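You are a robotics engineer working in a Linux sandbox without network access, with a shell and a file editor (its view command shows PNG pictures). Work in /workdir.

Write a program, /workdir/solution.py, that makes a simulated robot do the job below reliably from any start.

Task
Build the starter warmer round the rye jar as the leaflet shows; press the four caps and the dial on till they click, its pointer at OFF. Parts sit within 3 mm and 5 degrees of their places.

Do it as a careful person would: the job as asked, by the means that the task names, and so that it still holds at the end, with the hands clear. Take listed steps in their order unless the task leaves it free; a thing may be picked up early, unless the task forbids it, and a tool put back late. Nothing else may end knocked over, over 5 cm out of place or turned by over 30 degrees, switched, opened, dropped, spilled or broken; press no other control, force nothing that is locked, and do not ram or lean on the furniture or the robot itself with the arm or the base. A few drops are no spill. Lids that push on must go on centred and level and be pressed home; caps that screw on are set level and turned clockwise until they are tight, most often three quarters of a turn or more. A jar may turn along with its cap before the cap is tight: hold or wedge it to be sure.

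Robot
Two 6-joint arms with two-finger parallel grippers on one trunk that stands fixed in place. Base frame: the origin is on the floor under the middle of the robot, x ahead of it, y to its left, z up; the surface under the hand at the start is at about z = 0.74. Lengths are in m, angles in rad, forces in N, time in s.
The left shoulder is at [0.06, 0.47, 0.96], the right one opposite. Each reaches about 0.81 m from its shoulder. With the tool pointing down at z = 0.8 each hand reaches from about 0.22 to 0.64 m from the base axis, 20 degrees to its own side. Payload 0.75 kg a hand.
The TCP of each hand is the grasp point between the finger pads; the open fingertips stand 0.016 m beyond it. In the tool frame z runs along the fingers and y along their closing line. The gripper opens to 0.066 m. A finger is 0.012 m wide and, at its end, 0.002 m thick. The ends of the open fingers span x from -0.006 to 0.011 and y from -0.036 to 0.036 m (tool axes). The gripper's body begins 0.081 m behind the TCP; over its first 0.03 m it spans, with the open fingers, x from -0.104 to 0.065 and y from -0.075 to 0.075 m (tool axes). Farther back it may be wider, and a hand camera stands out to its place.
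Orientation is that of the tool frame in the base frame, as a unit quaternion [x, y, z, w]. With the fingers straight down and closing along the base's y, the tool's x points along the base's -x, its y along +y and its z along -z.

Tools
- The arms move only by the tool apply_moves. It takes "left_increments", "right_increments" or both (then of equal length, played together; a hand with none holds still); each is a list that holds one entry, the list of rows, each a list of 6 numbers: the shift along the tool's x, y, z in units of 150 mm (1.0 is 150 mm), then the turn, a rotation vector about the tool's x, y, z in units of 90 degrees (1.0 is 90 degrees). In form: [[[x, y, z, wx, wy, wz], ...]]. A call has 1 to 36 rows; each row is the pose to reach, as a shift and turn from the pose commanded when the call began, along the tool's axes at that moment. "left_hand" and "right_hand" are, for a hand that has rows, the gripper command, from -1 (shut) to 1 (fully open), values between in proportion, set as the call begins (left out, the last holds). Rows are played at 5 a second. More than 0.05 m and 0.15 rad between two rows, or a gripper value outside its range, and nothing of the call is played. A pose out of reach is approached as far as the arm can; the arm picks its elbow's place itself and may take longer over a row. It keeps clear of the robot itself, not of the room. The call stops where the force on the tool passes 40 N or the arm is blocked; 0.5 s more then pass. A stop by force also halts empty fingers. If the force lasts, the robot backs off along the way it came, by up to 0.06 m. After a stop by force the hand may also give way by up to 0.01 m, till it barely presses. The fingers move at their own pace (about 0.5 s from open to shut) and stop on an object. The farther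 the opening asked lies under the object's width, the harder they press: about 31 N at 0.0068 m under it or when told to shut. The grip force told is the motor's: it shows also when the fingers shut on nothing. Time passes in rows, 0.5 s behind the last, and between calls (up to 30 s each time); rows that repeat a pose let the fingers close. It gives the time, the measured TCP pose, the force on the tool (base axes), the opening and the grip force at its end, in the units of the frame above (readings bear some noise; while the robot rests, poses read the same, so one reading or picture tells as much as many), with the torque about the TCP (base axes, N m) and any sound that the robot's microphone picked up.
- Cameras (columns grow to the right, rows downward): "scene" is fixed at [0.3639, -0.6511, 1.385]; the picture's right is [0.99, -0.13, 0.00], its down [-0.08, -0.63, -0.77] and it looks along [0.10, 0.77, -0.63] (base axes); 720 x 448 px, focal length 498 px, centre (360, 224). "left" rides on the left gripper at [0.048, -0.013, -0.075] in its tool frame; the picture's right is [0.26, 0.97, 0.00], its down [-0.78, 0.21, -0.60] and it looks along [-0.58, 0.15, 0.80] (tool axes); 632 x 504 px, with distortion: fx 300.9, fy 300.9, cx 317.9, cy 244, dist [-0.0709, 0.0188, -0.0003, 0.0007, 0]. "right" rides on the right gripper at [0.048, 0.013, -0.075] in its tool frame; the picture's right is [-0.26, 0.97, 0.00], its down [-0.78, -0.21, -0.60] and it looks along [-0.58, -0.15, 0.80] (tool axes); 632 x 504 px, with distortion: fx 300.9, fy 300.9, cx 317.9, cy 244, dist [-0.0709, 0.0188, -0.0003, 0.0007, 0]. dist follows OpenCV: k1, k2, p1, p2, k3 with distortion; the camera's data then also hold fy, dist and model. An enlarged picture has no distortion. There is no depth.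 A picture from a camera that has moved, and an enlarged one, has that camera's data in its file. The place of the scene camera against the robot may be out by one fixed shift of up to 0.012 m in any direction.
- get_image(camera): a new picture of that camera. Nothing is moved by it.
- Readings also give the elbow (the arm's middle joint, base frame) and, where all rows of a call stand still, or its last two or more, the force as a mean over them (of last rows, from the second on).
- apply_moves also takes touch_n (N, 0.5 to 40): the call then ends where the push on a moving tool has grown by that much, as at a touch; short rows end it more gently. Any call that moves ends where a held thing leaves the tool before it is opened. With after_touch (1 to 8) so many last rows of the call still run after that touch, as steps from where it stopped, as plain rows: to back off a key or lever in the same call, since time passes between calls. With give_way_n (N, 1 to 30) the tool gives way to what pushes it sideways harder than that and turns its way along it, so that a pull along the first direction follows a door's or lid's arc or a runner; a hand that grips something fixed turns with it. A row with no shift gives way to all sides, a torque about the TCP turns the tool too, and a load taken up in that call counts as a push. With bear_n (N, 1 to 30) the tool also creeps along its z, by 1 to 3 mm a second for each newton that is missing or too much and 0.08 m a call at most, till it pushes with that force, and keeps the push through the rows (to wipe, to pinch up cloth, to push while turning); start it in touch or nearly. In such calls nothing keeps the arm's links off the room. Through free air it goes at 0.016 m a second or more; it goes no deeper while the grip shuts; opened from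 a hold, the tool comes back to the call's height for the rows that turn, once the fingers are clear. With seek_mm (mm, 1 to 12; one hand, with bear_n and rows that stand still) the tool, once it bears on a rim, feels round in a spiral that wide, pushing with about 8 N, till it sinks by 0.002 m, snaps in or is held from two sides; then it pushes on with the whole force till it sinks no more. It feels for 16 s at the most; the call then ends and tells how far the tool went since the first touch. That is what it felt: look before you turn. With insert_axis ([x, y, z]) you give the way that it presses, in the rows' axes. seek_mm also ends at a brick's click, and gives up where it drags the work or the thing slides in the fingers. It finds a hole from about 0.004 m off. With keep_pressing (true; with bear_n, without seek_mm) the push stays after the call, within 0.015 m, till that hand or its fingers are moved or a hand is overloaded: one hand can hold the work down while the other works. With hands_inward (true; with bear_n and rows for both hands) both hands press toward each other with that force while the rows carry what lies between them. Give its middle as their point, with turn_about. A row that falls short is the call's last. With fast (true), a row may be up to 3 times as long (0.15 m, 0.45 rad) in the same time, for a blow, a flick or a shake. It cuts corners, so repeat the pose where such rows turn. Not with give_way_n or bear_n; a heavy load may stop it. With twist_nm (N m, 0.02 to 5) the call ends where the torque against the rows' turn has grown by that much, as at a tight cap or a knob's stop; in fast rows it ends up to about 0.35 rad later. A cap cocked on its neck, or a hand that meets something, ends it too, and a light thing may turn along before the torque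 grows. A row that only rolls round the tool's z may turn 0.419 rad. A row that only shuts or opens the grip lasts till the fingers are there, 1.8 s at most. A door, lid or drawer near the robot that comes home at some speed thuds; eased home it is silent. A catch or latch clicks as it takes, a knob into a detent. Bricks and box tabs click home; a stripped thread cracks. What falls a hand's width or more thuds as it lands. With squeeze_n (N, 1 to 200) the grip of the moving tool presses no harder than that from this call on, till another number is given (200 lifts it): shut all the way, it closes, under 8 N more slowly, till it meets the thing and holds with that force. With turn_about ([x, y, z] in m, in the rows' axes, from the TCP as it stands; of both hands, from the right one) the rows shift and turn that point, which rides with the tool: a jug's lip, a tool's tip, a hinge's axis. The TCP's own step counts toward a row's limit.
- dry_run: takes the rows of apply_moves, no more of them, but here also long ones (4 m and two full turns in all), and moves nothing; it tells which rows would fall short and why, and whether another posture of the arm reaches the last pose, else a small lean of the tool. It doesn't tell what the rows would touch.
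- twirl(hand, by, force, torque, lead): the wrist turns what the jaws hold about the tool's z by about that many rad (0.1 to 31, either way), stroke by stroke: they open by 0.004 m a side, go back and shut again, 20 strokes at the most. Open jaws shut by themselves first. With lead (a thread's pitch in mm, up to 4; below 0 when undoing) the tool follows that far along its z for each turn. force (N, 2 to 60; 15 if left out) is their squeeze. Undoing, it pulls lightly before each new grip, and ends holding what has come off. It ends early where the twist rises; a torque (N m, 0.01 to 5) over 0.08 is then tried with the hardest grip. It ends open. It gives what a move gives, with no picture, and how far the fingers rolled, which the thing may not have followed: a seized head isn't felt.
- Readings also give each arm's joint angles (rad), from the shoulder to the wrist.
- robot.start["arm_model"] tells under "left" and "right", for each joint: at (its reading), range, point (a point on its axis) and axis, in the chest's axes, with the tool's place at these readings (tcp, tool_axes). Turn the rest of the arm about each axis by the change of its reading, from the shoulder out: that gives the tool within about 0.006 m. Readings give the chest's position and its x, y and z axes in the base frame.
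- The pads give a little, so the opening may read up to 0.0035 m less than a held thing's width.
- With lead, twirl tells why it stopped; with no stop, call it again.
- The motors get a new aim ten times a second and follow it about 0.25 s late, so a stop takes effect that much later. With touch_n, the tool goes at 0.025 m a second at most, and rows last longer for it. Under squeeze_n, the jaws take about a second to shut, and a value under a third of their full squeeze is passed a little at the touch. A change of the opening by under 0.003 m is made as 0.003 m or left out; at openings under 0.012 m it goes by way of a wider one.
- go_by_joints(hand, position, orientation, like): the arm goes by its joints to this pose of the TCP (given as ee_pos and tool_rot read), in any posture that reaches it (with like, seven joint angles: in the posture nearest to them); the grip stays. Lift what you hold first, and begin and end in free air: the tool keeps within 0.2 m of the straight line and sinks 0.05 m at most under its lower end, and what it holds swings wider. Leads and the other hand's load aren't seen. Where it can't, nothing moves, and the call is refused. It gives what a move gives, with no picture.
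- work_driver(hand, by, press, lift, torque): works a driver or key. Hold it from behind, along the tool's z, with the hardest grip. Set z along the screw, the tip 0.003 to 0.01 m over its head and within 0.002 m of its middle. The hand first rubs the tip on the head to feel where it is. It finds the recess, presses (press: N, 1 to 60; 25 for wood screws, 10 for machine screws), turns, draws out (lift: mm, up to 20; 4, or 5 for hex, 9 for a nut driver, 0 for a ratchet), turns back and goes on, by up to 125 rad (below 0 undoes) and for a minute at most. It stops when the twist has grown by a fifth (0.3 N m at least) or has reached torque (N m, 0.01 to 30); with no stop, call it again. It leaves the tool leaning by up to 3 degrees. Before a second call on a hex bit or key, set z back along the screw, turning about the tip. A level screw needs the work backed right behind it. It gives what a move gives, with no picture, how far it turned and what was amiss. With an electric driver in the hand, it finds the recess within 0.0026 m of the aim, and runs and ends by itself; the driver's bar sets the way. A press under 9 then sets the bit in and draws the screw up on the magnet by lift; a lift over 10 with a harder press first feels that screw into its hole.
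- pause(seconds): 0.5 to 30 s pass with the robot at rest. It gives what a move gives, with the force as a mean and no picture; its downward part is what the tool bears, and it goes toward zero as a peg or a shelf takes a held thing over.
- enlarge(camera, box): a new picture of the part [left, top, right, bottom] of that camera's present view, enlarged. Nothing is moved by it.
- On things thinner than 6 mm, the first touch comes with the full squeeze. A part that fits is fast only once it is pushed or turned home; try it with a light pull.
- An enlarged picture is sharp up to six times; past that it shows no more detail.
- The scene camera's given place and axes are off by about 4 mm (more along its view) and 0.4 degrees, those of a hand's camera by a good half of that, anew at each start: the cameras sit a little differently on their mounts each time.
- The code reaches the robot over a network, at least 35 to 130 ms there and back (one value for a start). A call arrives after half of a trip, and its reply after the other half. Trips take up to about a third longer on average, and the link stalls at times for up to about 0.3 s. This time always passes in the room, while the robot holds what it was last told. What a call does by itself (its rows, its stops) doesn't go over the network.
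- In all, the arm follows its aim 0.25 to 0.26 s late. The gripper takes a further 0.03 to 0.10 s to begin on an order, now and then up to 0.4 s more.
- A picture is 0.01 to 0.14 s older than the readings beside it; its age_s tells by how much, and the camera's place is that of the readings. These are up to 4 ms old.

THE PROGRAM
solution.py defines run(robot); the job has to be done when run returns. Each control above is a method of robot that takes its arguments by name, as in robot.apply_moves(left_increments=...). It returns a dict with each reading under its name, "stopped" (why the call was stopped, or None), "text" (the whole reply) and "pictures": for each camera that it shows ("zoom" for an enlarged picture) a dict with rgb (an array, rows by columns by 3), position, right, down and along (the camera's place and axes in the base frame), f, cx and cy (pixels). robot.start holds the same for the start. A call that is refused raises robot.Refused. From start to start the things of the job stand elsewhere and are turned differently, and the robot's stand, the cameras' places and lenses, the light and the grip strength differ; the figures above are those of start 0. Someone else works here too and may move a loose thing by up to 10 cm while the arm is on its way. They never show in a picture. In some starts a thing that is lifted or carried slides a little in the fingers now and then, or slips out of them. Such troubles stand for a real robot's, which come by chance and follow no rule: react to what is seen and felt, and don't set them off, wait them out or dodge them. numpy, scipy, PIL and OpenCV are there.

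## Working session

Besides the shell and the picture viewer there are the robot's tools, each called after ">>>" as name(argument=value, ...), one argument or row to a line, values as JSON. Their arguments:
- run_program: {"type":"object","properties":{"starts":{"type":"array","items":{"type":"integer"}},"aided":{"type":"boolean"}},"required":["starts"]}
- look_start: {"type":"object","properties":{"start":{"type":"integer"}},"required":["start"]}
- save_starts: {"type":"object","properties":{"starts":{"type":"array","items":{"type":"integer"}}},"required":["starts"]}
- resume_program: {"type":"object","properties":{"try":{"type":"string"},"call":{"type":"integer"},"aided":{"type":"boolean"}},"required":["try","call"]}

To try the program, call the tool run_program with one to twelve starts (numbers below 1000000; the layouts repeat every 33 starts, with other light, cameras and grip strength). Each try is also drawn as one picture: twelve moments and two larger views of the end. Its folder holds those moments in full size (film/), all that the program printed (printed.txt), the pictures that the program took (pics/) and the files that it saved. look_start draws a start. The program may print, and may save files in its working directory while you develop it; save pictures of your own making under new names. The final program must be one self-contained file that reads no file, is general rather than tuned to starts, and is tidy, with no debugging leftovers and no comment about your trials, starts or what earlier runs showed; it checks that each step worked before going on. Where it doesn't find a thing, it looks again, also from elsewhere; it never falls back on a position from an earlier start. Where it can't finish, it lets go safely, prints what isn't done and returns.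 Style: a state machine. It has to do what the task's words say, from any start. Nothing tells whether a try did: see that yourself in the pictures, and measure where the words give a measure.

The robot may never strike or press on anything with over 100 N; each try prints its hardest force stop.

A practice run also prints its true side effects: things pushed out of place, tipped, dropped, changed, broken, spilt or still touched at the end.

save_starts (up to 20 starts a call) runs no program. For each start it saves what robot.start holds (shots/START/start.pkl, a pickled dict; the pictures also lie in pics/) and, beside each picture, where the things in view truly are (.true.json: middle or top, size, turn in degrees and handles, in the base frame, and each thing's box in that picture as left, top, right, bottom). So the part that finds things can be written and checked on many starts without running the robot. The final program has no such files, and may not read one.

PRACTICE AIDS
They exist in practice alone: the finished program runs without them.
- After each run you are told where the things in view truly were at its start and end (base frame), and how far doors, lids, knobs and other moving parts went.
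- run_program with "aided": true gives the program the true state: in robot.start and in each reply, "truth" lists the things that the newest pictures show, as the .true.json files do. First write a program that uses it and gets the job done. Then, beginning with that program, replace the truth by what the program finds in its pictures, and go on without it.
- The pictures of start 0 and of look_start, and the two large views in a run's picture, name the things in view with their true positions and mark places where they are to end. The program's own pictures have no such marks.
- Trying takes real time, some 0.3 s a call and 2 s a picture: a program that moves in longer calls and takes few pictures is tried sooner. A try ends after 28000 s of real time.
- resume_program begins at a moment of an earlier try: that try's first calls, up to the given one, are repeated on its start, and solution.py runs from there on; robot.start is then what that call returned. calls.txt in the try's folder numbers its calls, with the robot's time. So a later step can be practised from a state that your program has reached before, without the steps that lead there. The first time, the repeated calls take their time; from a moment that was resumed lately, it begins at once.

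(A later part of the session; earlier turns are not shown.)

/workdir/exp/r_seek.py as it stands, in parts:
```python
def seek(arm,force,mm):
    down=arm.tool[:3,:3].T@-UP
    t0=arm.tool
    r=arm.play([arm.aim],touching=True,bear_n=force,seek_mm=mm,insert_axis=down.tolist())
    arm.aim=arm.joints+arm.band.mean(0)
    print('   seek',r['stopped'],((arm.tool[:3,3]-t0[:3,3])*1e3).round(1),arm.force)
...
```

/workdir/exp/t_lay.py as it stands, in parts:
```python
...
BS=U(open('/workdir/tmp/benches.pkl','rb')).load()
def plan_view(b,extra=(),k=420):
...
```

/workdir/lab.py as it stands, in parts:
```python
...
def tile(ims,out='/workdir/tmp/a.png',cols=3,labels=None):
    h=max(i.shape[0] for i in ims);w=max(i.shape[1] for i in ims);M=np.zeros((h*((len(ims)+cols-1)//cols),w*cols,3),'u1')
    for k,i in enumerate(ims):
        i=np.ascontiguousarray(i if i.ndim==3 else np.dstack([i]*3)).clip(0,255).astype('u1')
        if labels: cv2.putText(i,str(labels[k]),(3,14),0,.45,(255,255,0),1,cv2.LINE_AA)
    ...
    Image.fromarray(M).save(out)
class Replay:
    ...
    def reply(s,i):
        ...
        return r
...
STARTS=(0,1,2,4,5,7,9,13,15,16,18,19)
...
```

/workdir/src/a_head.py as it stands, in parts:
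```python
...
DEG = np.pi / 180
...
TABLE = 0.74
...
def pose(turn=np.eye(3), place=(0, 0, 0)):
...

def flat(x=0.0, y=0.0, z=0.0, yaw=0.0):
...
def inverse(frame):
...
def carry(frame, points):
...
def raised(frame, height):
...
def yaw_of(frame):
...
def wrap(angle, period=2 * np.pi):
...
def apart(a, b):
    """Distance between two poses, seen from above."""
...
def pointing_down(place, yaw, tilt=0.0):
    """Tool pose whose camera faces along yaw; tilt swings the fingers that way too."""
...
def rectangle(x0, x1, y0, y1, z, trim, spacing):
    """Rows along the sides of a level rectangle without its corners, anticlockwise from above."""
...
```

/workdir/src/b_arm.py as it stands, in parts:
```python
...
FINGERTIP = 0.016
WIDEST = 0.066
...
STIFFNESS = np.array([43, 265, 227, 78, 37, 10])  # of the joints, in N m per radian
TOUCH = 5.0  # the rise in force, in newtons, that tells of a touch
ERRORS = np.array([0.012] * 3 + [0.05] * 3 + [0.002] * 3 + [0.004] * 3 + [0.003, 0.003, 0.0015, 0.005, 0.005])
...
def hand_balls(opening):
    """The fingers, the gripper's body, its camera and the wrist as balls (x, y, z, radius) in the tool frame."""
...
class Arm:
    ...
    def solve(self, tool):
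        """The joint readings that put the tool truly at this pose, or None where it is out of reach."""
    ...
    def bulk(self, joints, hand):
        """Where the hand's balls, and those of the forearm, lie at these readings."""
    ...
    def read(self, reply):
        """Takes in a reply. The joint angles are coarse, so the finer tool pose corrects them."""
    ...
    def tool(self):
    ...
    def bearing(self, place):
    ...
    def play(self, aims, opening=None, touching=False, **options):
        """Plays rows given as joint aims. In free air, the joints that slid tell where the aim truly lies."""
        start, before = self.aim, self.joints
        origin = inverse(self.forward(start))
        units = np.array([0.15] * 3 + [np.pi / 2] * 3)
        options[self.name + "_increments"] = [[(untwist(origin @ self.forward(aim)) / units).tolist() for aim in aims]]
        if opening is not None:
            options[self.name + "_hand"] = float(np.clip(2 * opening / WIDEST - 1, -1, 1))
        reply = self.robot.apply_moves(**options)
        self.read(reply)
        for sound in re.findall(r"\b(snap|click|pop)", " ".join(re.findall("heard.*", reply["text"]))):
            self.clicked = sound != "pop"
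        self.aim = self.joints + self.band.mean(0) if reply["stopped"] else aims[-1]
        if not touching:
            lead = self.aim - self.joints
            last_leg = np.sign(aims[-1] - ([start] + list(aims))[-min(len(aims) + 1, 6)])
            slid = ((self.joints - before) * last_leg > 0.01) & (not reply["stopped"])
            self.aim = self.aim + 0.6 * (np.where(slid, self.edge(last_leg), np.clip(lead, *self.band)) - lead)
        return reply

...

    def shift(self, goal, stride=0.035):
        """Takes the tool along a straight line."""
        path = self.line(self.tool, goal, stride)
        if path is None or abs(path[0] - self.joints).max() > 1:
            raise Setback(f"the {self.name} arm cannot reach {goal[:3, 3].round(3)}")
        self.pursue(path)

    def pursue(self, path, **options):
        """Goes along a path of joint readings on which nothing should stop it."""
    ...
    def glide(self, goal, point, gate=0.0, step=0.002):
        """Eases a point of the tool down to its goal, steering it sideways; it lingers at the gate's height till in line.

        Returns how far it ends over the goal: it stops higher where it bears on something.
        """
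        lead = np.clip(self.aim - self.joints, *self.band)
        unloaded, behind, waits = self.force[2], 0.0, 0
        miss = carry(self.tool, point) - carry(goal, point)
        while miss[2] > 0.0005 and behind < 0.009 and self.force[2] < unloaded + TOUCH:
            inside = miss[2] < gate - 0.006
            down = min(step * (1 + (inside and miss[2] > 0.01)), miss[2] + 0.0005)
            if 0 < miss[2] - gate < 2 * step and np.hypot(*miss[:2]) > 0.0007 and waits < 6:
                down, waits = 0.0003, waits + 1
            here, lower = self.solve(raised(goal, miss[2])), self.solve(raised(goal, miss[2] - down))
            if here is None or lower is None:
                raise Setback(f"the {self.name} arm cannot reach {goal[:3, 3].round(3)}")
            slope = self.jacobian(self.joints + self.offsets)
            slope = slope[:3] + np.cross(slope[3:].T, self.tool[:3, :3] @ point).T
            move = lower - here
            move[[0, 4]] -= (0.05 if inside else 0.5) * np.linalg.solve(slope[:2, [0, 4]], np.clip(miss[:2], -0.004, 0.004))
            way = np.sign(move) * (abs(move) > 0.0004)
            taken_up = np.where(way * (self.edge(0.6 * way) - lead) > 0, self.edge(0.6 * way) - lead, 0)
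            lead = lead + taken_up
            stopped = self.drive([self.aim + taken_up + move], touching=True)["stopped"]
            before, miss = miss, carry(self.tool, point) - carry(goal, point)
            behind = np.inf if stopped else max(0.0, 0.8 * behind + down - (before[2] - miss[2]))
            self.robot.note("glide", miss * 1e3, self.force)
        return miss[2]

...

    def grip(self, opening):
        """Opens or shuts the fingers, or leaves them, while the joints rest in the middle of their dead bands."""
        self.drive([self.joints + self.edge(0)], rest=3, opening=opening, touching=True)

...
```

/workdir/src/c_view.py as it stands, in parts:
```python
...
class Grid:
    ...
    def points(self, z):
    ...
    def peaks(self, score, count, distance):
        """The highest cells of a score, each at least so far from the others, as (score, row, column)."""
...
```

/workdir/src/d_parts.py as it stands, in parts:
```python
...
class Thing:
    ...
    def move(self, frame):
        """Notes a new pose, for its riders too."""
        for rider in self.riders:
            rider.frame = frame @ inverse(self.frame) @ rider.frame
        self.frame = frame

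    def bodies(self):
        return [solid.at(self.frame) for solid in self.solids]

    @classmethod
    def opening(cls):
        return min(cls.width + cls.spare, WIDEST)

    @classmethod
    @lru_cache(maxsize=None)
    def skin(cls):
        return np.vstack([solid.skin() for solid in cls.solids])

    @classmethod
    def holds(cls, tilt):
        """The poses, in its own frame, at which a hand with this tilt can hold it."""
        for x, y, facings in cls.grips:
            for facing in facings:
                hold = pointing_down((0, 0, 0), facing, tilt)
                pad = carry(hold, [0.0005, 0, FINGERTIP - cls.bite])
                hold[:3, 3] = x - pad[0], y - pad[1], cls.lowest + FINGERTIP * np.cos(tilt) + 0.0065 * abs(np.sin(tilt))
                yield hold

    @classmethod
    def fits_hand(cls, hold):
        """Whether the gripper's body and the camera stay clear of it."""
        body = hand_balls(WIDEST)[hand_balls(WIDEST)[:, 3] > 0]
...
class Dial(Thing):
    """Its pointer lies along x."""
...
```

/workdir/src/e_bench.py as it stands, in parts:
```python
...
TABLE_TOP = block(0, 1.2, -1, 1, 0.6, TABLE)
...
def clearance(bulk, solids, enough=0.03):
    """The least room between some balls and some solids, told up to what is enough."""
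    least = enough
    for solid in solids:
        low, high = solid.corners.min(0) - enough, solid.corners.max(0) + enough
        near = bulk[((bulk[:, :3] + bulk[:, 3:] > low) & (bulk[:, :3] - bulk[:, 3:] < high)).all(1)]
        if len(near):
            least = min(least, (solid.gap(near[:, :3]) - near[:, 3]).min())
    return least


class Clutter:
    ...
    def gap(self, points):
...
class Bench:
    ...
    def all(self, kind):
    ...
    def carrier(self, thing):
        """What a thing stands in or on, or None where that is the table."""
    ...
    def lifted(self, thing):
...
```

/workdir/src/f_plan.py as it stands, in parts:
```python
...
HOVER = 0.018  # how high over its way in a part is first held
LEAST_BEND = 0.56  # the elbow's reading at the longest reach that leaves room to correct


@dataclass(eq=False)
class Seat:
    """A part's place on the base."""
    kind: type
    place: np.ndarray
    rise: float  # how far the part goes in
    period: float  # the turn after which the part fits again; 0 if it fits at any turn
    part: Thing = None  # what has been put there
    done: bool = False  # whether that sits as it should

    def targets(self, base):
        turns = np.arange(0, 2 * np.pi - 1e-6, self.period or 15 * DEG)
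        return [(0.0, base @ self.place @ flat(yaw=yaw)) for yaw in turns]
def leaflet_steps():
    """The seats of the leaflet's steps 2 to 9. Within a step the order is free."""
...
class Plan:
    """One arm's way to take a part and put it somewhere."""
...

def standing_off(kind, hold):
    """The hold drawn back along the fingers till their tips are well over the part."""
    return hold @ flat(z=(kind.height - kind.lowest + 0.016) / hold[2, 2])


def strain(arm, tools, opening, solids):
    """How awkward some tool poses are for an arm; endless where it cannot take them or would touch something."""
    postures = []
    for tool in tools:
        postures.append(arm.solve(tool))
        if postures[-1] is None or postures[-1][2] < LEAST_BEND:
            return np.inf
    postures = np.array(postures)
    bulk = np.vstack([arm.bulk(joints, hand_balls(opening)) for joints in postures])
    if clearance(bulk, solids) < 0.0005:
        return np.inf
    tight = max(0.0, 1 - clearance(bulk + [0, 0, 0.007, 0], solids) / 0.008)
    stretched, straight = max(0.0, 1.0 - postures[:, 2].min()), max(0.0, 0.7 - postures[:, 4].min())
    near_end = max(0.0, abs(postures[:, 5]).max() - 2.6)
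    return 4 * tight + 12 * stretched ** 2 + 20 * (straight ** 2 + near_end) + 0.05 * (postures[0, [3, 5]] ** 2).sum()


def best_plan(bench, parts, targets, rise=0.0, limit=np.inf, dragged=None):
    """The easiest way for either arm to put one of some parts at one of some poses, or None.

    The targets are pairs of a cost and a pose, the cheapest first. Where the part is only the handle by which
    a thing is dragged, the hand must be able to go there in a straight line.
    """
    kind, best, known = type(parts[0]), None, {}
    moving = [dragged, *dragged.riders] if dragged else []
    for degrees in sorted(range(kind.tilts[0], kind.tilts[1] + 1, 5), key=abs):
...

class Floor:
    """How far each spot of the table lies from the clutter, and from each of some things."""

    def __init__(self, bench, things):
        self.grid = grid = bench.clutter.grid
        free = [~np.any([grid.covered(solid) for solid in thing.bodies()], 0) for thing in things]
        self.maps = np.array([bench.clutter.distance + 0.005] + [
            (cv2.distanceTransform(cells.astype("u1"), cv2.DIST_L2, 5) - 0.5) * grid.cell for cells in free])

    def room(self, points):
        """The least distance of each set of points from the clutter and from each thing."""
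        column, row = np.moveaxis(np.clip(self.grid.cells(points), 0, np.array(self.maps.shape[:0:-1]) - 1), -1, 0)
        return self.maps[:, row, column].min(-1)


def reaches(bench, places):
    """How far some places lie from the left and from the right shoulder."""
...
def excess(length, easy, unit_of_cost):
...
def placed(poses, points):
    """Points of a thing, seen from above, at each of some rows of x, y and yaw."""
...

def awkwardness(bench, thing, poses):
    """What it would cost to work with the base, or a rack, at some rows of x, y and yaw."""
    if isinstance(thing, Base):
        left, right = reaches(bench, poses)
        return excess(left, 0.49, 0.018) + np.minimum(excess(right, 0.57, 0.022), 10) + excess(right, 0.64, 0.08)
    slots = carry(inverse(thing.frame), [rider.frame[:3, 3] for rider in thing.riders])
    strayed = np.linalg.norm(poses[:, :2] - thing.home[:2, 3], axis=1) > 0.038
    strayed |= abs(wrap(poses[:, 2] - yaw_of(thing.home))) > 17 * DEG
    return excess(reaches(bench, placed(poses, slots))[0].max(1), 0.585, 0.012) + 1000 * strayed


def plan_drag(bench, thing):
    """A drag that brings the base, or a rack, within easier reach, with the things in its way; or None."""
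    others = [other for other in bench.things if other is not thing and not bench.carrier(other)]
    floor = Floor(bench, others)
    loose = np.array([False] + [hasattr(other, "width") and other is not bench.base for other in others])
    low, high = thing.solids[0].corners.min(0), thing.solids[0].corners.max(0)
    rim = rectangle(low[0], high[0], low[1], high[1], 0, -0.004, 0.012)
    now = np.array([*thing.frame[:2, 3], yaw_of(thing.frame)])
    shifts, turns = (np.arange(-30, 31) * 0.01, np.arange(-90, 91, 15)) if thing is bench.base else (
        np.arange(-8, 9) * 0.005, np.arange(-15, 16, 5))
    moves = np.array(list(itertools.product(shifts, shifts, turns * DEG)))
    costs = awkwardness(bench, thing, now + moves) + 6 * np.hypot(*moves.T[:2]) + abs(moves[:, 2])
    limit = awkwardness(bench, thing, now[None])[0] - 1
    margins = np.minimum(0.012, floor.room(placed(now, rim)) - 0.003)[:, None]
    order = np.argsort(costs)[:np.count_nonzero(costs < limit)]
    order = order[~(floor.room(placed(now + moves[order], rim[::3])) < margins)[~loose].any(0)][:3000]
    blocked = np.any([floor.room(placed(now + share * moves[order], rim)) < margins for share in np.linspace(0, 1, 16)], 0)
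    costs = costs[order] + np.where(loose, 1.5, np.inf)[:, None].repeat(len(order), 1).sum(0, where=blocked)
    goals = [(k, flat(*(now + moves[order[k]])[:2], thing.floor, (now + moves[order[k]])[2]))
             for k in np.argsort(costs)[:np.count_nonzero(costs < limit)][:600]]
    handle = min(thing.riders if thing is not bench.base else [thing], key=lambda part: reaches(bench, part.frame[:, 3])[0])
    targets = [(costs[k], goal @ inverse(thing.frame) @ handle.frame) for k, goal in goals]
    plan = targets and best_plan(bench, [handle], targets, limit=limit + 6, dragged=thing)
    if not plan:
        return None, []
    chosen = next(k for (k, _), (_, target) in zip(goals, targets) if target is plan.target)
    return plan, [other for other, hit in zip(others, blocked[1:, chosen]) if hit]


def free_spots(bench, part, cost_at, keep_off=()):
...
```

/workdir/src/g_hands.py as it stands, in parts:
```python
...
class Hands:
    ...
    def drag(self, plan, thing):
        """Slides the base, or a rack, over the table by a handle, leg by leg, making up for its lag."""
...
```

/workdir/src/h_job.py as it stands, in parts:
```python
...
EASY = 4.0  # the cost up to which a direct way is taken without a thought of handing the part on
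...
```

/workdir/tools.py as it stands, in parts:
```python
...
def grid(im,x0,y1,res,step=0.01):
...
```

View /workdir/tmp/a.png

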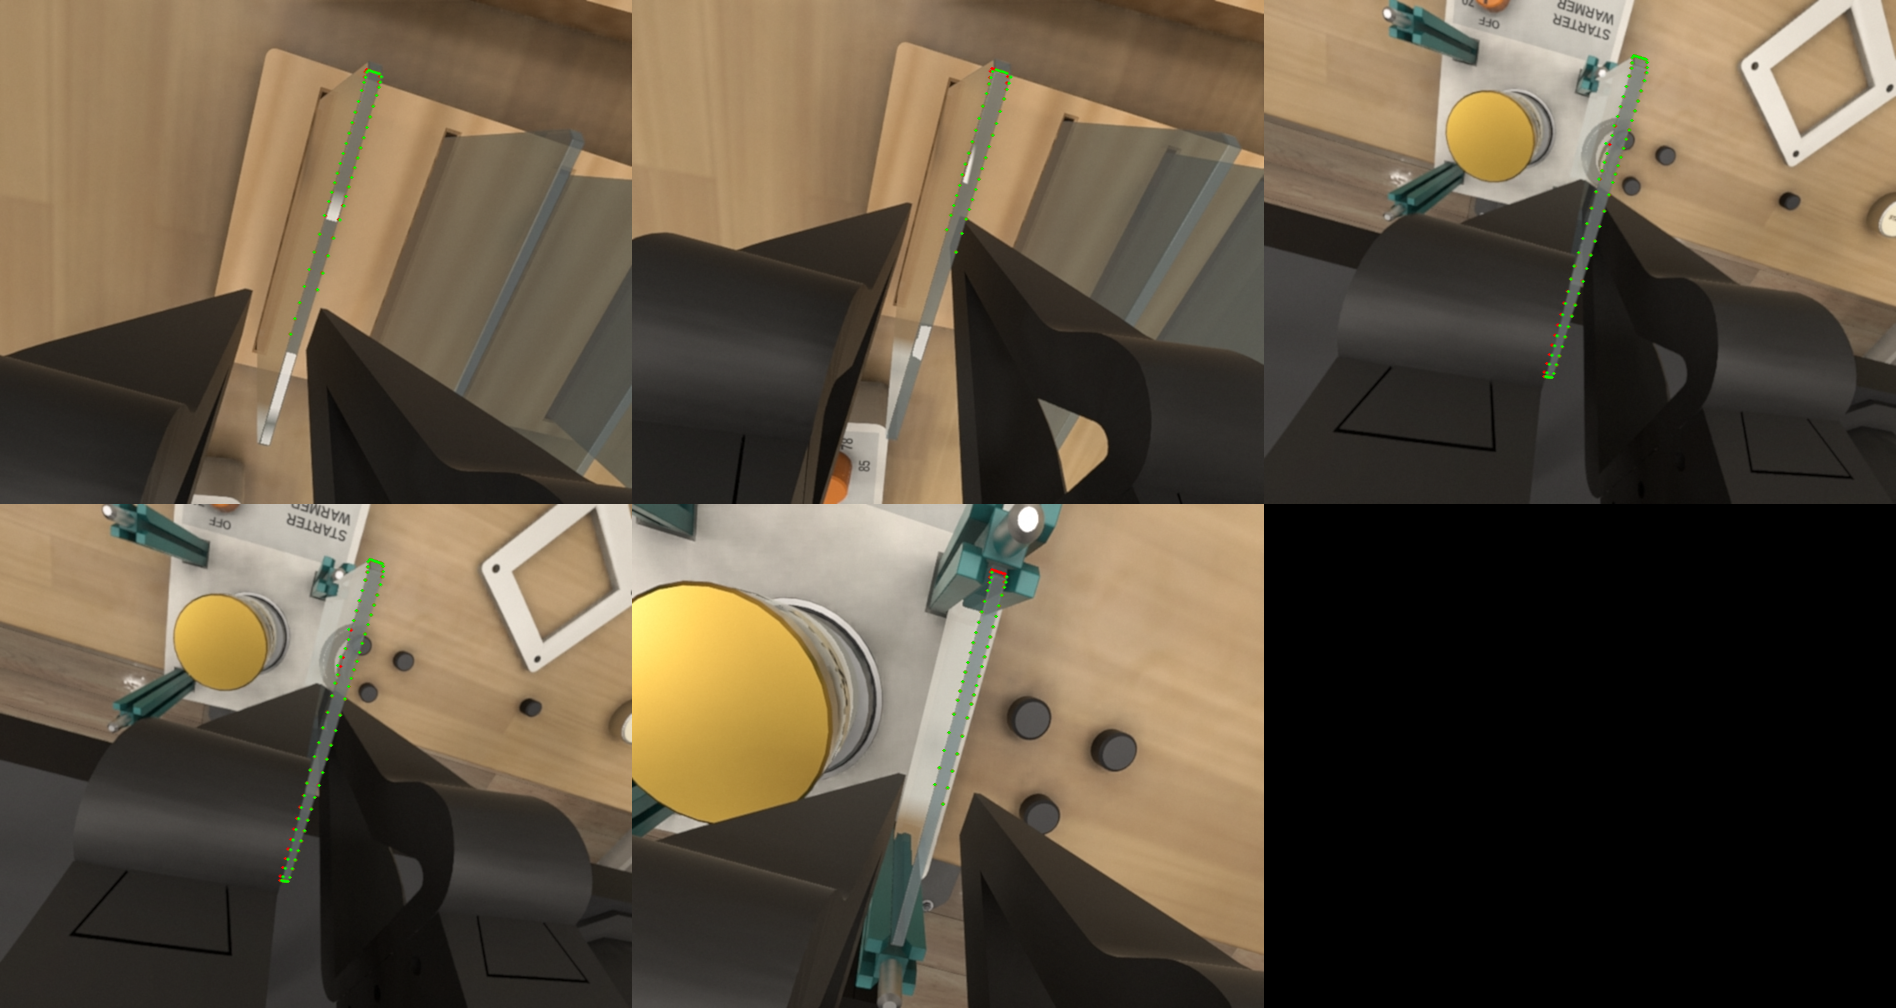

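```bash
cd /workdir && python3 - <<'E'
s=open('src/b_arm.py').read()
s=s.replace('''self.aim = self.joints + self.band.mean(0) if reply["stopped"] else aims[-1]''','''self.aim = self.joints if reply["stopped"] else aims[-1]''')
s=s.replace('''    def shift(self, goal, stride=0.035):''','''    def shift(self, goal, stride=0.035, **options):''').replace('''        self.pursue(path)

''','''        self.pursue(path, **options)

''')
s=s.replace('unloaded, behind, waits = self.force[2], 0.0, 0','unloaded, behind, waits = max(self.force[2], FRICTION), 0.0, 0')
s=s.replace('TOUCH = 5.0 ','FRICTION = 2.5  # the upward force, in newtons, that a hand reads as it sinks freely\nTOUCH = 5.0 ')
s=s.replace('''    def grip(self, opening):''','''    def seek(self):
        """Bears down lightly and feels round till the held part sinks into its place, or is held from two sides."""
        self.play([self.aim], touching=True, bear_n=8, seek_mm=4, insert_axis=(-self.tool[2, :3]).tolist())
        self.grip(None)

    def grip(self, opening):''')
open('src/b_arm.py','w').write(s)

s=open('src/e_bench.py').read()
s=s.replace('''    least = enough
    for solid in solids:
        low, high = solid.corners.min(0) - enough, solid.corners.max(0) + enough
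        near = bulk[((bulk[:, :3] + bulk[:, 3:] > low) & (bulk[:, :3] - bulk[:, 3:] < high)).all(1)]
        if len(near):
            least = min(least, (solid.gap(near[:, :3]) - near[:, 3]).min())
    return least
''','''    least, lows, highs = enough, bulk[:, :3] - bulk[:, 3:] - enough, bulk[:, :3] + bulk[:, 3:] + enough
    lowest, highest = lows.min(0), highs.max(0)
    for solid in solids:
        low, high = solid.corners.min(0), solid.corners.max(0)
        if (highest > low).all() and (lowest < high).all():
            near = bulk[((highs > low) & (lows < high)).all(1)]
            least = (solid.gap(near[:, :3]) - near[:, 3]).min(initial=least)
    return least
''')
open('src/e_bench.py','w').write(s)

s=open('src/f_plan.py').read()
a=s.index('def best_plan');b=s.index('class Floor')
s=s[:a]+'''def ways_to_take(bench, parts, care=1.0):
    """Yields the cost, part, arm and hold of each way to take one of some parts, after the cost of its tilt alone."""
    kind, obstacles = type(parts[0]), [bench.obstacles(part) for part in parts]
    for degrees in sorted(range(kind.tilts[0], kind.tilts[1] + 1, 5), key=abs):
        tilting = care * (degrees / 15) ** 2
        for (part, solids), arm, hold in itertools.product(zip(parts, obstacles), bench.arms, kind.holds(degrees)):
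            tools = part.frame @ hold, raised(part.frame @ hold, part.lift), part.frame @ standing_off(kind, hold)
            yield tilting, tilting + strain(arm, tools, kind.opening(), solids), part, arm, hold


def best_plan(bench, parts, targets, seat=None, limit=np.inf):
    """The easiest way for either arm to put one of some parts at one of some poses, or None.

    The targets are pairs of a cost and a pose, the cheapest first; they lie on the table unless a seat is given.
    """
    best, known, rise = None, {}, seat.rise if seat else 0.0
    solids = bench.obstacles(*parts[:1] * (len(parts) == 1))
    for tilting, taking, part, arm, hold in ways_to_take(bench, parts, 1.0 if seat else 0.4):
        if tilting + targets[0][0] >= limit:
            break
        for cost, target in targets:
            if taking + cost >= limit:
                break
            end = target @ hold
            key = arm.name, (end.round(4) + 0.0).tobytes()
            if key not in known:
                known[key] = strain(arm, [raised(end, up) for up in (rise + HOVER, rise / 2, 0)], part.opening(), solids)
            if taking + cost + known[key] < limit:
                limit = taking + cost + known[key]
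                best = Plan(limit, arm, part, hold, target)
    return best


'''+s[b:]
a=s.index('def awkwardness')
s=s[:a]+'''def awkwardness(bench, thing, poses):
    """What it would cost to work with the base, or a rack, at some rows of x, y and yaw."""
    if isinstance(thing, Base):
        left, right = reaches(bench, poses)
        return excess(left, 0.49, 0.018) + np.minimum(excess(right, 0.57, 0.022), 10) + excess(right, 0.64, 0.08)
    slots = carry(inverse(thing.frame), [rider.frame[:3, 3] for rider in thing.riders])
    strayed = np.linalg.norm(poses[..., :2] - thing.home[:2, 3], axis=-1) > 0.04
    strayed |= abs(wrap(poses[..., 2] - yaw_of(thing.home))) > 17 * DEG
    return excess(reaches(bench, placed(poses, slots))[0].max(-1), 0.58, 0.012) + 1000 * strayed


def trails(thing, grip):
    """The rows of x, y and yaw that a thing goes through, step by step, when a point of it is led along various curves.

    The base is too heavy to be turned by the fingers, so it trails; a rack turns with the hand.
    """
    heading, bend = np.array(list(itertools.product(np.arange(0, 360, 10) * DEG, (-12, -6, 0, 6, 12)))).T
    lever = grip - complex(*thing.solids[0].corners.mean(0)[:2])
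    yaw, rows = yaw_of(thing.frame) + 0 * bend, []
    point = complex(*thing.frame[:2, 3]) + grip * np.exp(1j * yaw)
    for step in range(28):
        way = DRAG_STEP * np.exp(1j * (heading + bend * DRAG_STEP * step))
        trailing = (way * np.conj(lever * np.exp(1j * yaw))).imag / (RUBBING ** 2 + abs(lever) ** 2)
        point, yaw = point + way, yaw + (trailing if isinstance(thing, Base) else bend * DRAG_STEP / 2)
        middle = point - grip * np.exp(1j * yaw)
        rows.append(np.c_[middle.real, middle.imag, yaw])
    return np.stack(rows, 1)


def plan_drag(bench, thing, stuck=()):
    """A drag that brings the base, or a rack, within easier reach, or None. What is stuck cannot be put aside."""
    now = np.array([*thing.frame[:2, 3], yaw_of(thing.frame)])
    best, limit = None, awkwardness(bench, thing, now) - WORTH_A_DRAG
    if limit < 0:
        return None
    others = [other for other in bench.things if other is not thing and not bench.carrier(other)]
    floor, solids = Floor(bench, others), bench.obstacles(thing, *thing.riders)
    tolls = np.array([np.inf] + [1.5 if hasattr(other, "width") and other not in (bench.base, *stuck) else np.inf for other in others])
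    low, high = thing.solids[0].corners.min(0), thing.solids[0].corners.max(0)
    rim = rectangle(low[0], high[0], low[1], high[1], 0, -0.004, 0.012)
    margins = np.minimum(0.012, floor.room(placed(now, rim)) - 0.003)[:, None, None]

    @lru_cache(maxsize=None)
    def pulls(x, y):
        paths = trails(thing, complex(x, y))
        blocked = np.logical_or.accumulate(floor.room(placed(paths, rim)) < margins, -1)
        costs = awkwardness(bench, thing, paths) + np.where(blocked, tolls[:, None, None], 0).sum(0)
        return paths, blocked, costs + 6 * DRAG_STEP * np.arange(paths.shape[1])

    for tilting, taking, handle, arm, hold in ways_to_take(bench, [thing] if thing is bench.base else thing.riders, 0.2):
        if taking >= limit:
            continue
        inward = inverse(thing.frame) @ handle.frame @ hold
        paths, blocked, costs = pulls(*carry(inward, [0, 0, FINGERTIP - handle.bite])[:2].round(2))
        for curve in np.argsort(costs.min(1))[:12]:
            steps = costs[curve].argmin()
            if taking + costs[curve, steps] >= limit:
                break
            path = [flat(x, y, thing.floor, yaw) for x, y, yaw in paths[curve, steps::-2][::-1]]
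            cost = taking + costs[curve, steps] + strain(arm, [step @ inward for step in [thing.frame] + path], handle.opening(), solids)
            if cost < limit:
                limit, best = cost, Drag(arm, thing, handle, hold, path, list(itertools.compress(others, blocked[1:, curve, steps])))
    return best


def free_spots(bench, part, cost_at, count, keep_off=()):
    """Some good places on the table for a part, well apart, as pairs of cost and pose."""
    floor = Floor(bench, [thing for thing in bench.things if thing is not part] + list(keep_off))
    room = floor.maps.min(0) - part.radius
    costs = cost_at(floor.grid.points(TABLE)) + excess(-room, -0.04, 0.018) + 1000 * (room < 0.012)
    return [(-score, flat(floor.grid.xs[column], floor.grid.ys[row], TABLE, yaw_of(part.frame)))
            for score, row, column in floor.grid.peaks(-costs, count, 0.03) if score > -1000]


def turned_about(spots):
    return [(cost, spot @ flat(yaw=turn * DEG)) for cost, spot in spots for turn in (0, 30, -30, 60, -60, 90, -90, 180)]


def spots_for(bench, arm, part, count, keep_off=()):
    """Free places near a part that lie within an arm's easy reach."""
    def cost_at(places):
        reach = reaches(bench, places)[bench.arms.index(arm)]
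        return excess(reach, 0.5, 0.04) + excess(-reach, -0.33, 0.02) + 4 * np.linalg.norm(places - part.frame[:3, 3], axis=-1)

    return free_spots(bench, part, cost_at, count, keep_off)


def plan_aside(bench, part, drag):
    """A way to put a part out of the way of a drag, or None."""
    swept = [type(drag.thing)(step) for step in drag.path]
    spots = sorted((spot for arm in bench.arms for spot in spots_for(bench, arm, part, 8, swept)), key=lambda spot: spot[0])
    return best_plan(bench, [part], turned_about(spots)) if spots else None


def plan_relay(bench, parts, seat, limit):
    """A way to stand a part on the table where it is easier to take to its seat, with either arm; or None."""
    part, best = min(parts, key=lambda part: abs(part.frame[1, 3])), None
    start, nearer = part.frame, bench.arms[np.argmin(reaches(bench, part.frame[:, 3]))]
    shared = free_spots(bench, part, lambda places: excess(np.maximum(*reaches(bench, places)), 0.55, 0.03), 7)
    for _, spot in shared + spots_for(bench, nearer, part, 3):
        first = best_plan(bench, [part], turned_about([(0.0, spot)]), limit=limit)
        if first:
            part.frame = first.target
            second = best_plan(bench, [part], seat.targets(bench.base.frame), seat, limit - first.cost)
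            part.frame = start
            if second:
                best, limit = first, first.cost + second.cost - 0.5
    return best
'''
s=s.replace('''def standing_off''','''@dataclass
class Drag:
    """One arm's way to slide the base, or a rack, over the table by a handle."""
    arm: Arm
    thing: Thing
    handle: Thing
    hold: np.ndarray  # the tool's pose in the handle's frame
    path: list  # the thing's poses on the way
    in_the_way: list  # the parts that have to be put aside first


def standing_off''')
s=s.replace('''LEAST_BEND''','''DRAG_STEP = 0.01
RUBBING = 0.08  # how far from its middle, on the whole, the base rubs on the table
WORTH_A_DRAG = 1.5  # the least gain in cost for which a thing is dragged
LEAST_BEND''',1)
s=s.replace('''        if postures[-1] is None or postures[-1][2] < LEAST_BEND:''','''        if postures[-1] is None or postures[-1][2] < LEAST_BEND or abs(postures[-1] - postures[-2:][0]).max() > 1:''')
open('src/f_plan.py','w').write(s)

s=open('src/d_parts.py').read()
a=s.index('    @classmethod\n    def holds');b=s.index('    @classmethod\n    def yaws')
s=s[:a]+'''    @classmethod
    @lru_cache(maxsize=None)
    def holds(cls, degrees):
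        """The poses, in its own frame, at which a hand with this tilt can hold it with the gripper's body clear."""
        tilt, body, holds = degrees * DEG, hand_balls(WIDEST)[hand_balls(WIDEST)[:, 3] > 0], []
        for x, y, facings in cls.grips:
            for facing in facings:
                hold = pointing_down((0, 0, 0), facing, tilt)
                pad = carry(hold, [0.0005, 0, FINGERTIP - cls.bite])
                hold[:3, 3] = x - pad[0], y - pad[1], cls.lowest + FINGERTIP * np.cos(tilt) + 0.0065 * abs(np.sin(tilt))
                if all((solid.gap(carry(hold, body[:, :3])) > body[:, 3]).all() for solid in cls.solids):
                    holds.append(hold)
        return holds

'''+s[b:]
open('src/d_parts.py','w').write(s)
E
cat > exp/t_arr.py <<'E'
exec(open('/workdir/exp/t_lay.py').read().split("if __name__")[0])
items=list(BS.items()) if isinstance(BS,dict) else list(zip(STARTS,BS))
ims=[];lab=[]
for n,b in items:
    if len(sys.argv)>1 and str(n) not in sys.argv[1:]:continue
    for t in b.things: t.riders=[];t.home=t.frame
    b.all(PostRack)[0].riders=b.all(Post);b.all(PaneRack)[0].riders=b.all(Pane)
    t0=time.time();out=[];old=b.base.bodies();stuck=[]
    for it in range(14):
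        for thing in b.all(PostRack)+b.all(PaneRack)+[b.base]:
            d=plan_drag(b,thing,stuck)
            if d and d.in_the_way:
                w=d.in_the_way[0];p=plan_aside(b,w,d)
                if p: w.frame=p.target;out.append('aside %s %.1f'%(w.name,p.cost))
                else: out.append('STUCK '+w.name);stuck.append(w)
                break
            elif d:
                out.append('%s %s t%.0f %dlegs %.0fmm %.0fdeg'%(thing.name,d.arm.name[0],np.arcsin(-d.hold[2,0])/DEG,len(d.path),apart(d.path[-1],thing.frame)*1e3,wrap(yaw_of(d.path[-1])-yaw_of(thing.frame))/DEG));thing.move(d.path[-1]);break
        else:break
    print(n,'; '.join(out),np.round(reaches(b,b.base.frame[:,3]),3),'%.0fs'%(time.time()-t0));ims.append(plan_view(b,old));lab.append(n);t0=time.time();out=[]
    for step in leaflet_steps():
        for seat in sorted(step,key=lambda s:-reaches(b,(b.base.frame@s.place)[:,3])[0]):
            parts=[p for p in b.all(seat.kind) if p not in b.base.riders]
            p=best_plan(b,parts,seat.targets(b.base.frame),seat);tag=''
            if not(seat.kind.racked or p and p.cost<EASY):
                r=plan_relay(b,parts,seat,p.cost-2 if p else np.inf)
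                if r: r.part.frame=r.target;tag='R%s%.0f+'%(r.arm.name[0],r.cost);p=best_plan(b,parts,seat.targets(b.base.frame),seat)
            if not p: out.append(seat.kind.__name__+':NONE');p=Plan(0,0,parts[0],0,seat.targets(b.base.frame)[0][1])
            else: out.append('%s%s%.0f'%(seat.kind.__name__[:2]+':',tag+p.arm.name[0],p.cost))
            b.lifted(p.part);p.part.frame=p.target;b.base.riders.append(p.part)
    print('    ',' '.join(out),'%.0fs'%(time.time()-t0),flush=True)
tile(ims,cols=3,labels=lab)
E
time python3 exp/t_arr.py
```

```text
0 base r t-0 1legs 19mm -2deg [0.501 0.588] 1s
     Di:l0 Pl:l0 Ja:r3 Po:l0 Po:l0 Po:l0 Po:l0 Pa:l1 Pa:l1 Pa:l1 Pa:l1 Fr:r0 Ca:r1 Ca:r0 Ca:r4 Ca:r3 Li:r2 19s
1 pane rack l t-0 1legs 13mm 3deg; base r t-15 12legs 143mm -82deg [0.501 0.59 ] 1s
     Di:l0 Pl:Rl5+l0 Ja:r1 Po:l0 Po:l0 Po:l0 Po:l0 Pa:l1 Pa:l1 Pa:l1 Pa:l1 Fr:r0 Ca:r1 Ca:r0 Ca:Rr1+l1 Ca:r2 Li:r3 16s
2 pane rack l t-0 1legs 13mm 3deg; aside cap 0.9; base l t10 8legs 148mm -8deg; base l t-0 2legs 22mm 13deg [0.499 0.586] 3s
     Di:l1 Pl:l0 Ja:r3 Po:l0 Po:l0 Po:l0 Po:l0 Pa:l1 Pa:l1 Pa:l1 Pa:l1 Fr:r0 Ca:r0 Ca:r0 Ca:r4 Ca:r2 Li:r1 4s
4 pane rack l t-0 2legs 32mm 10deg; aside heat plate 1.1; aside dial 1.1; base r t-20 11legs 144mm -67deg [0.493 0.569] 4s
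     Di:l0 Pl:l0 Ja:r0 Po:l0 Po:l0 Po:l0 Po:l0 Pa:l1 Pa:l1 Pa:l1 Pa:l1 Fr:r0 Ca:r0 Ca:r0 Ca:r3 Ca:r3 Li:r0 6s
5 post rack l t-0 2legs 31mm 10deg; pane rack l t-0 2legs 34mm 10deg; aside heat plate 0.6; aside cap 0.7; base l t-15 10legs 136mm 50deg; aside heat plate 0.7; base l t15 5legs 48mm 31deg; base l t-0 2legs 22mm 14deg; base l t-0 1legs 9mm 2deg [0.521 0.617] 8s
     Di:l1 Pl:l0 Ja:r7 Po:l1 Po:l0 Po:l0 Po:l1 Pa:l2 Pa:l1 Pa:l0 Pa:l2 Fr:r1 Ca:r1 Ca:r0 Ca:r6 Ca:r3 Li:r3 21s
7 aside top frame 1.1; aside cap 0.5; base l t10 8legs 87mm 52deg; aside cap 0.7; base l t5 5legs 54mm 34deg [0.486 0.615] 4s
     Dial:NONE Pl:l0 Ja:Rl4+l0 Po:l0 Po:l0 Po:l0 Po:l0 Pa:l1 Pa:l1 Pa:l1 Pa:l1 Fr:r1 Ca:l0 Ca:r0 Ca:Rr2+l2 Ca:r3 Li:r6 27s
9 pane rack l t-0 2legs 37mm 10deg; pane rack l t-0 1legs 9mm 3deg; aside cap 0.7; base l t-15 8legs 92mm 47deg; aside top frame 0.5; aside cap 0.4; base l t-0 9legs 105mm 45deg [0.516 0.573] 6s
     Di:l1 Pl:l0 Ja:r3 Po:l1 Po:l0 Po:l0 Po:l0 Pa:l2 Pa:l1 Pa:l1 Pa:l2 Fr:r0 Ca:r0 Ca:r0 Ca:r3 Ca:l5 Li:r2 10s
13 post rack l t-0 2legs 30mm -10deg; STUCK top frame; base l t10 3legs 48mm 3deg [0.609 0.773] 2s
     Di:l0 Pl:l1 Ja:Rr0+l1 Post:NONE Po:l4 Po:l1 Po:l0 Pane:NONE Pane:NONE Pa:l2 Pa:l2 Fr:l1 Ca:l5 Ca:l3 Ca:l1 Ca:Rr0+l0 Li:Rr0+l2 25s
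15 base l t-0 5legs 72mm 33deg [0.494 0.691] 1s
     Di:l0 Pl:l1 Ja:Rr0+l2 Po:l0 Po:l0 Po:l0 Po:l0 Pa:l1 Pa:l1 Pa:l1 Pa:l1 Frame:NONE Ca:l0 Ca:l0 Ca:l3 Ca:Rr0+l0 Li:Rr2+l1 13s
16 aside top frame 2.4; aside heat plate 0.7; aside cap 0.2; aside cap 0.5; base l t5 10legs 130mm 62deg; aside cap 0.5; base l t-0 4legs 49mm 27deg [0.501 0.586] 4s
     Di:l2 Pl:l0 Ja:Rl3+r0 Po:l0 Po:l0 Po:l0 Po:l0 Pa:l1 Pa:l1 Pa:l1 Pa:l1 Fr:r0 Ca:r0 Ca:r0 Ca:l1 Ca:r2 Li:r1 5s
18 aside heat plate 0.9; base l t-0 5legs 90mm -14deg [0.504 0.606] 3s
     Di:l0 Pl:l0 Ja:Rr5+l0 Po:l0 Po:l0 Po:l0 Po:l0 Pa:l1 Pa:l1 Pa:l1 Pa:l1 Fr:r1 Ca:r0 Ca:r5 Ca:r0 Ca:Rr4+l2 Li:r2 38s
19 aside cap 0.8; base l t-0 3legs 59mm -2deg [0.504 0.576] 1s
     Di:l1 Pl:l2 Ja:r0 Po:l0 Po:l0 Po:l0 Po:l0 Pa:l1 Pa:l1 Pa:l1 Pa:l1 Fr:r0 Ca:r0 Ca:r0 Ca:r4 Ca:r2 Li:r4 16s
real	3m57.679s
user	3m56.844s
sys	0m0.848s
```

View /workdir/tmp/a.png

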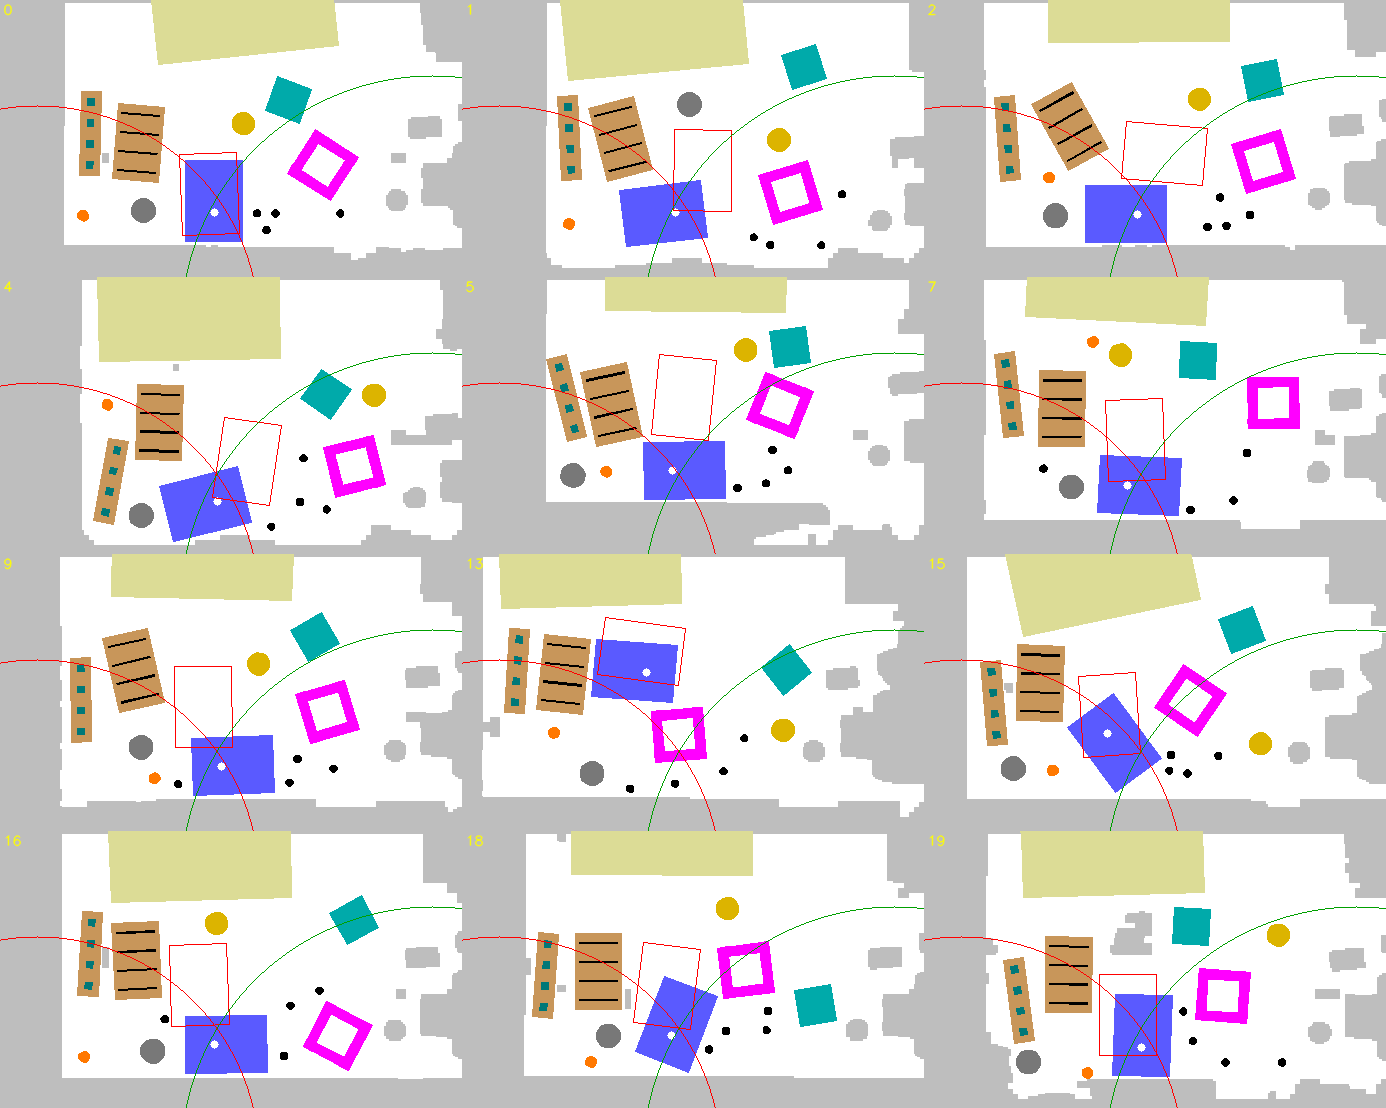

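```bash
cd /workdir && cat > exp/t_d7.py <<'E'
exec(open('/workdir/exp/t_lay.py').read().split("if __name__")[0])
b=dict(BS.items() if isinstance(BS,dict) else zip(STARTS,BS))[7]
for t in b.things: t.riders=[];t.home=t.frame
d=b.all(Dial)[0];arm=b.left;print(d.frame[:3,3],reaches(b,d.frame[:,3]),arm.bearing(d.frame[:3,3])/DEG)
for deg in range(20,65,5):
    for hold in Dial.holds(deg):
        t=d.frame@hold;J=[arm.solve(x) for x in (t,raised(t,.012),d.frame@standing_off(Dial,hold))]
        if all(j is not None for j in J):
            bulk=np.vstack([arm.bulk(j,hand_balls(Dial.opening())) for j in J])
            c={o.name:round(clearance(bulk,o.bodies())*1e3) for o in b.things if o is not d};c['table']=round(clearance(bulk,[TABLE_TOP])*1e3);c['clut']=round(clearance(bulk,[b.clutter])*1e3)
            print(deg,round(np.arctan2(t[1,2],t[0,2])/DEG),J[0].round(2),{k:v for k,v in c.items() if v<8})
E
python3 exp/t_d7.py; python3 - <<'E'
import json,numpy as np
for n in range(20):
    T={}
    for c in('scene','left','right'):
        for t in json.load(open(f'/workdir/shots/{n}/pics/000_{c}.true.json'))['things']: T[(t['name'],tuple(t['centre']))]=t
    o={}
    for (nm,c),t in T.items():
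        l=np.hypot(c[0]-.06,c[1]-.47);r=np.hypot(c[0]-.06,c[1]+.47);k=nm.split()[-1]
        if k in('base','plate','jar','post','pane','frame','lid','cap','dial'):o[k]=max(o.get(k,0),l if k in('post','pane','base') else min(l,r))
    print(n,' '.join('%s %.2f'%kv for kv in sorted(o.items())))
E
```

```text
[0.686 0.157 0.74 ] [np.float64(0.6995870044876386), np.float64(0.8862688781465378)] -26.5340587713249
35 -25 [0.46 1.15 0.77 0.01 0.63 0.01] {'table': 4}
40 -40 [ 0.4   1.12  0.87  0.43  0.53 -0.61] {'table': 4}
40 -25 [ 0.46  1.1   0.92 -0.    0.45  0.02] {'table': 4}
40 -10 [ 0.52  1.13  0.85 -0.41  0.55  0.63] {'jar': 4, 'table': 4}
45 -40 [ 0.4   1.09  0.98  0.65  0.4  -0.83] {'pane rack': 1, 'table': 4}
45 -10 [ 0.53  1.1   0.96 -0.64  0.43  0.86] {'jar': 5, 'pane rack': 1, 'table': 4}
50 -10 [ 0.54  1.08  1.05 -0.99  0.34  1.21] {'jar': 7, 'pane rack': -9, 'table': 4}
55 -10 [ 0.55  1.08  1.11 -1.47  0.32  1.69] {'pane rack': -19, 'pane': 0, 'table': 4}
60 -40 [ 0.38  1.08  1.17  2.04  0.33 -2.22] {'pane rack': -20, 'post': -13, 'pane': 0, 'table': -2}
60 -10 [ 0.55  1.09  1.16 -1.89  0.36  2.11] {'base': 4, 'pane rack': -20, 'pane': -11, 'table': -2}
0 base 0.52 cap 0.50 frame 0.47 jar 0.67 lid 0.65 pane 0.56 plate 0.37 post 0.55
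1 base 0.61 cap 0.40 frame 0.41 jar 0.53 lid 0.66 pane 0.59 plate 0.69 post 0.55
2 base 0.64 cap 0.54 frame 0.45 jar 0.66 lid 0.63 pane 0.60 plate 0.35 post 0.54
3 base 0.60 cap 0.52 frame 0.53 jar 0.55 lid 0.66 pane 0.60 plate 0.47 post 0.44
4 base 0.61 cap 0.47 frame 0.38 jar 0.52 lid 0.56 pane 0.62 plate 0.41 post 0.42
5 base 0.66 cap 0.55 frame 0.55 jar 0.71 lid 0.67 pane 0.64 plate 0.53 post 0.62
6 base 0.56 cap 0.51 frame 0.54 jar 0.67 lid 0.67 pane 0.58 plate 0.46 post 0.61
7 base 0.57 cap 0.49 frame 0.52 jar 0.70 lid 0.69 pane 0.58 plate 0.38 post 0.58
8 base 0.53 cap 0.51 frame 0.41 jar 0.69 lid 0.53 pane 0.54 plate 0.33 post 0.50
9 base 0.57 cap 0.52 frame 0.53 jar 0.66 lid 0.64 pane 0.65 plate 0.40 post 0.52
10 base 0.48 cap 0.53 frame 0.58 jar 0.68 lid 0.58 pane 0.61 plate 0.29 post 0.51
11 base 0.57 cap 0.45 frame 0.55 jar 0.68 lid 0.52 pane 0.55 plate 0.43 post 0.53
12 base 0.61 cap 0.50 frame 0.52 jar 0.73 lid 0.55 pane 0.64 plate 0.52 post 0.58
13 base 0.64 cap 0.48 frame 0.55 jar 0.45 lid 0.57 pane 0.58 plate 0.33 post 0.60
14 base 0.60 cap 0.48 frame 0.42 jar 0.72 lid 0.60 pane 0.58 plate 0.37 post 0.48
15 base 0.53 cap 0.54 frame 0.59 jar 0.40 lid 0.66 pane 0.57 plate 0.29 post 0.50
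16 base 0.57 cap 0.54 frame 0.59 jar 0.71 lid 0.60 pane 0.59 plate 0.52 post 0.58
17 base 0.61 cap 0.47 frame 0.49 jar 0.63 lid 0.66 pane 0.56 plate 0.38 post 0.57
18 base 0.57 cap 0.51 frame 0.57 jar 0.72 lid 0.41 pane 0.56 plate 0.47 post 0.52
19 base 0.53 cap 0.60 frame 0.51 jar 0.57 lid 0.69 pane 0.57 plate 0.29 post 0.47
```

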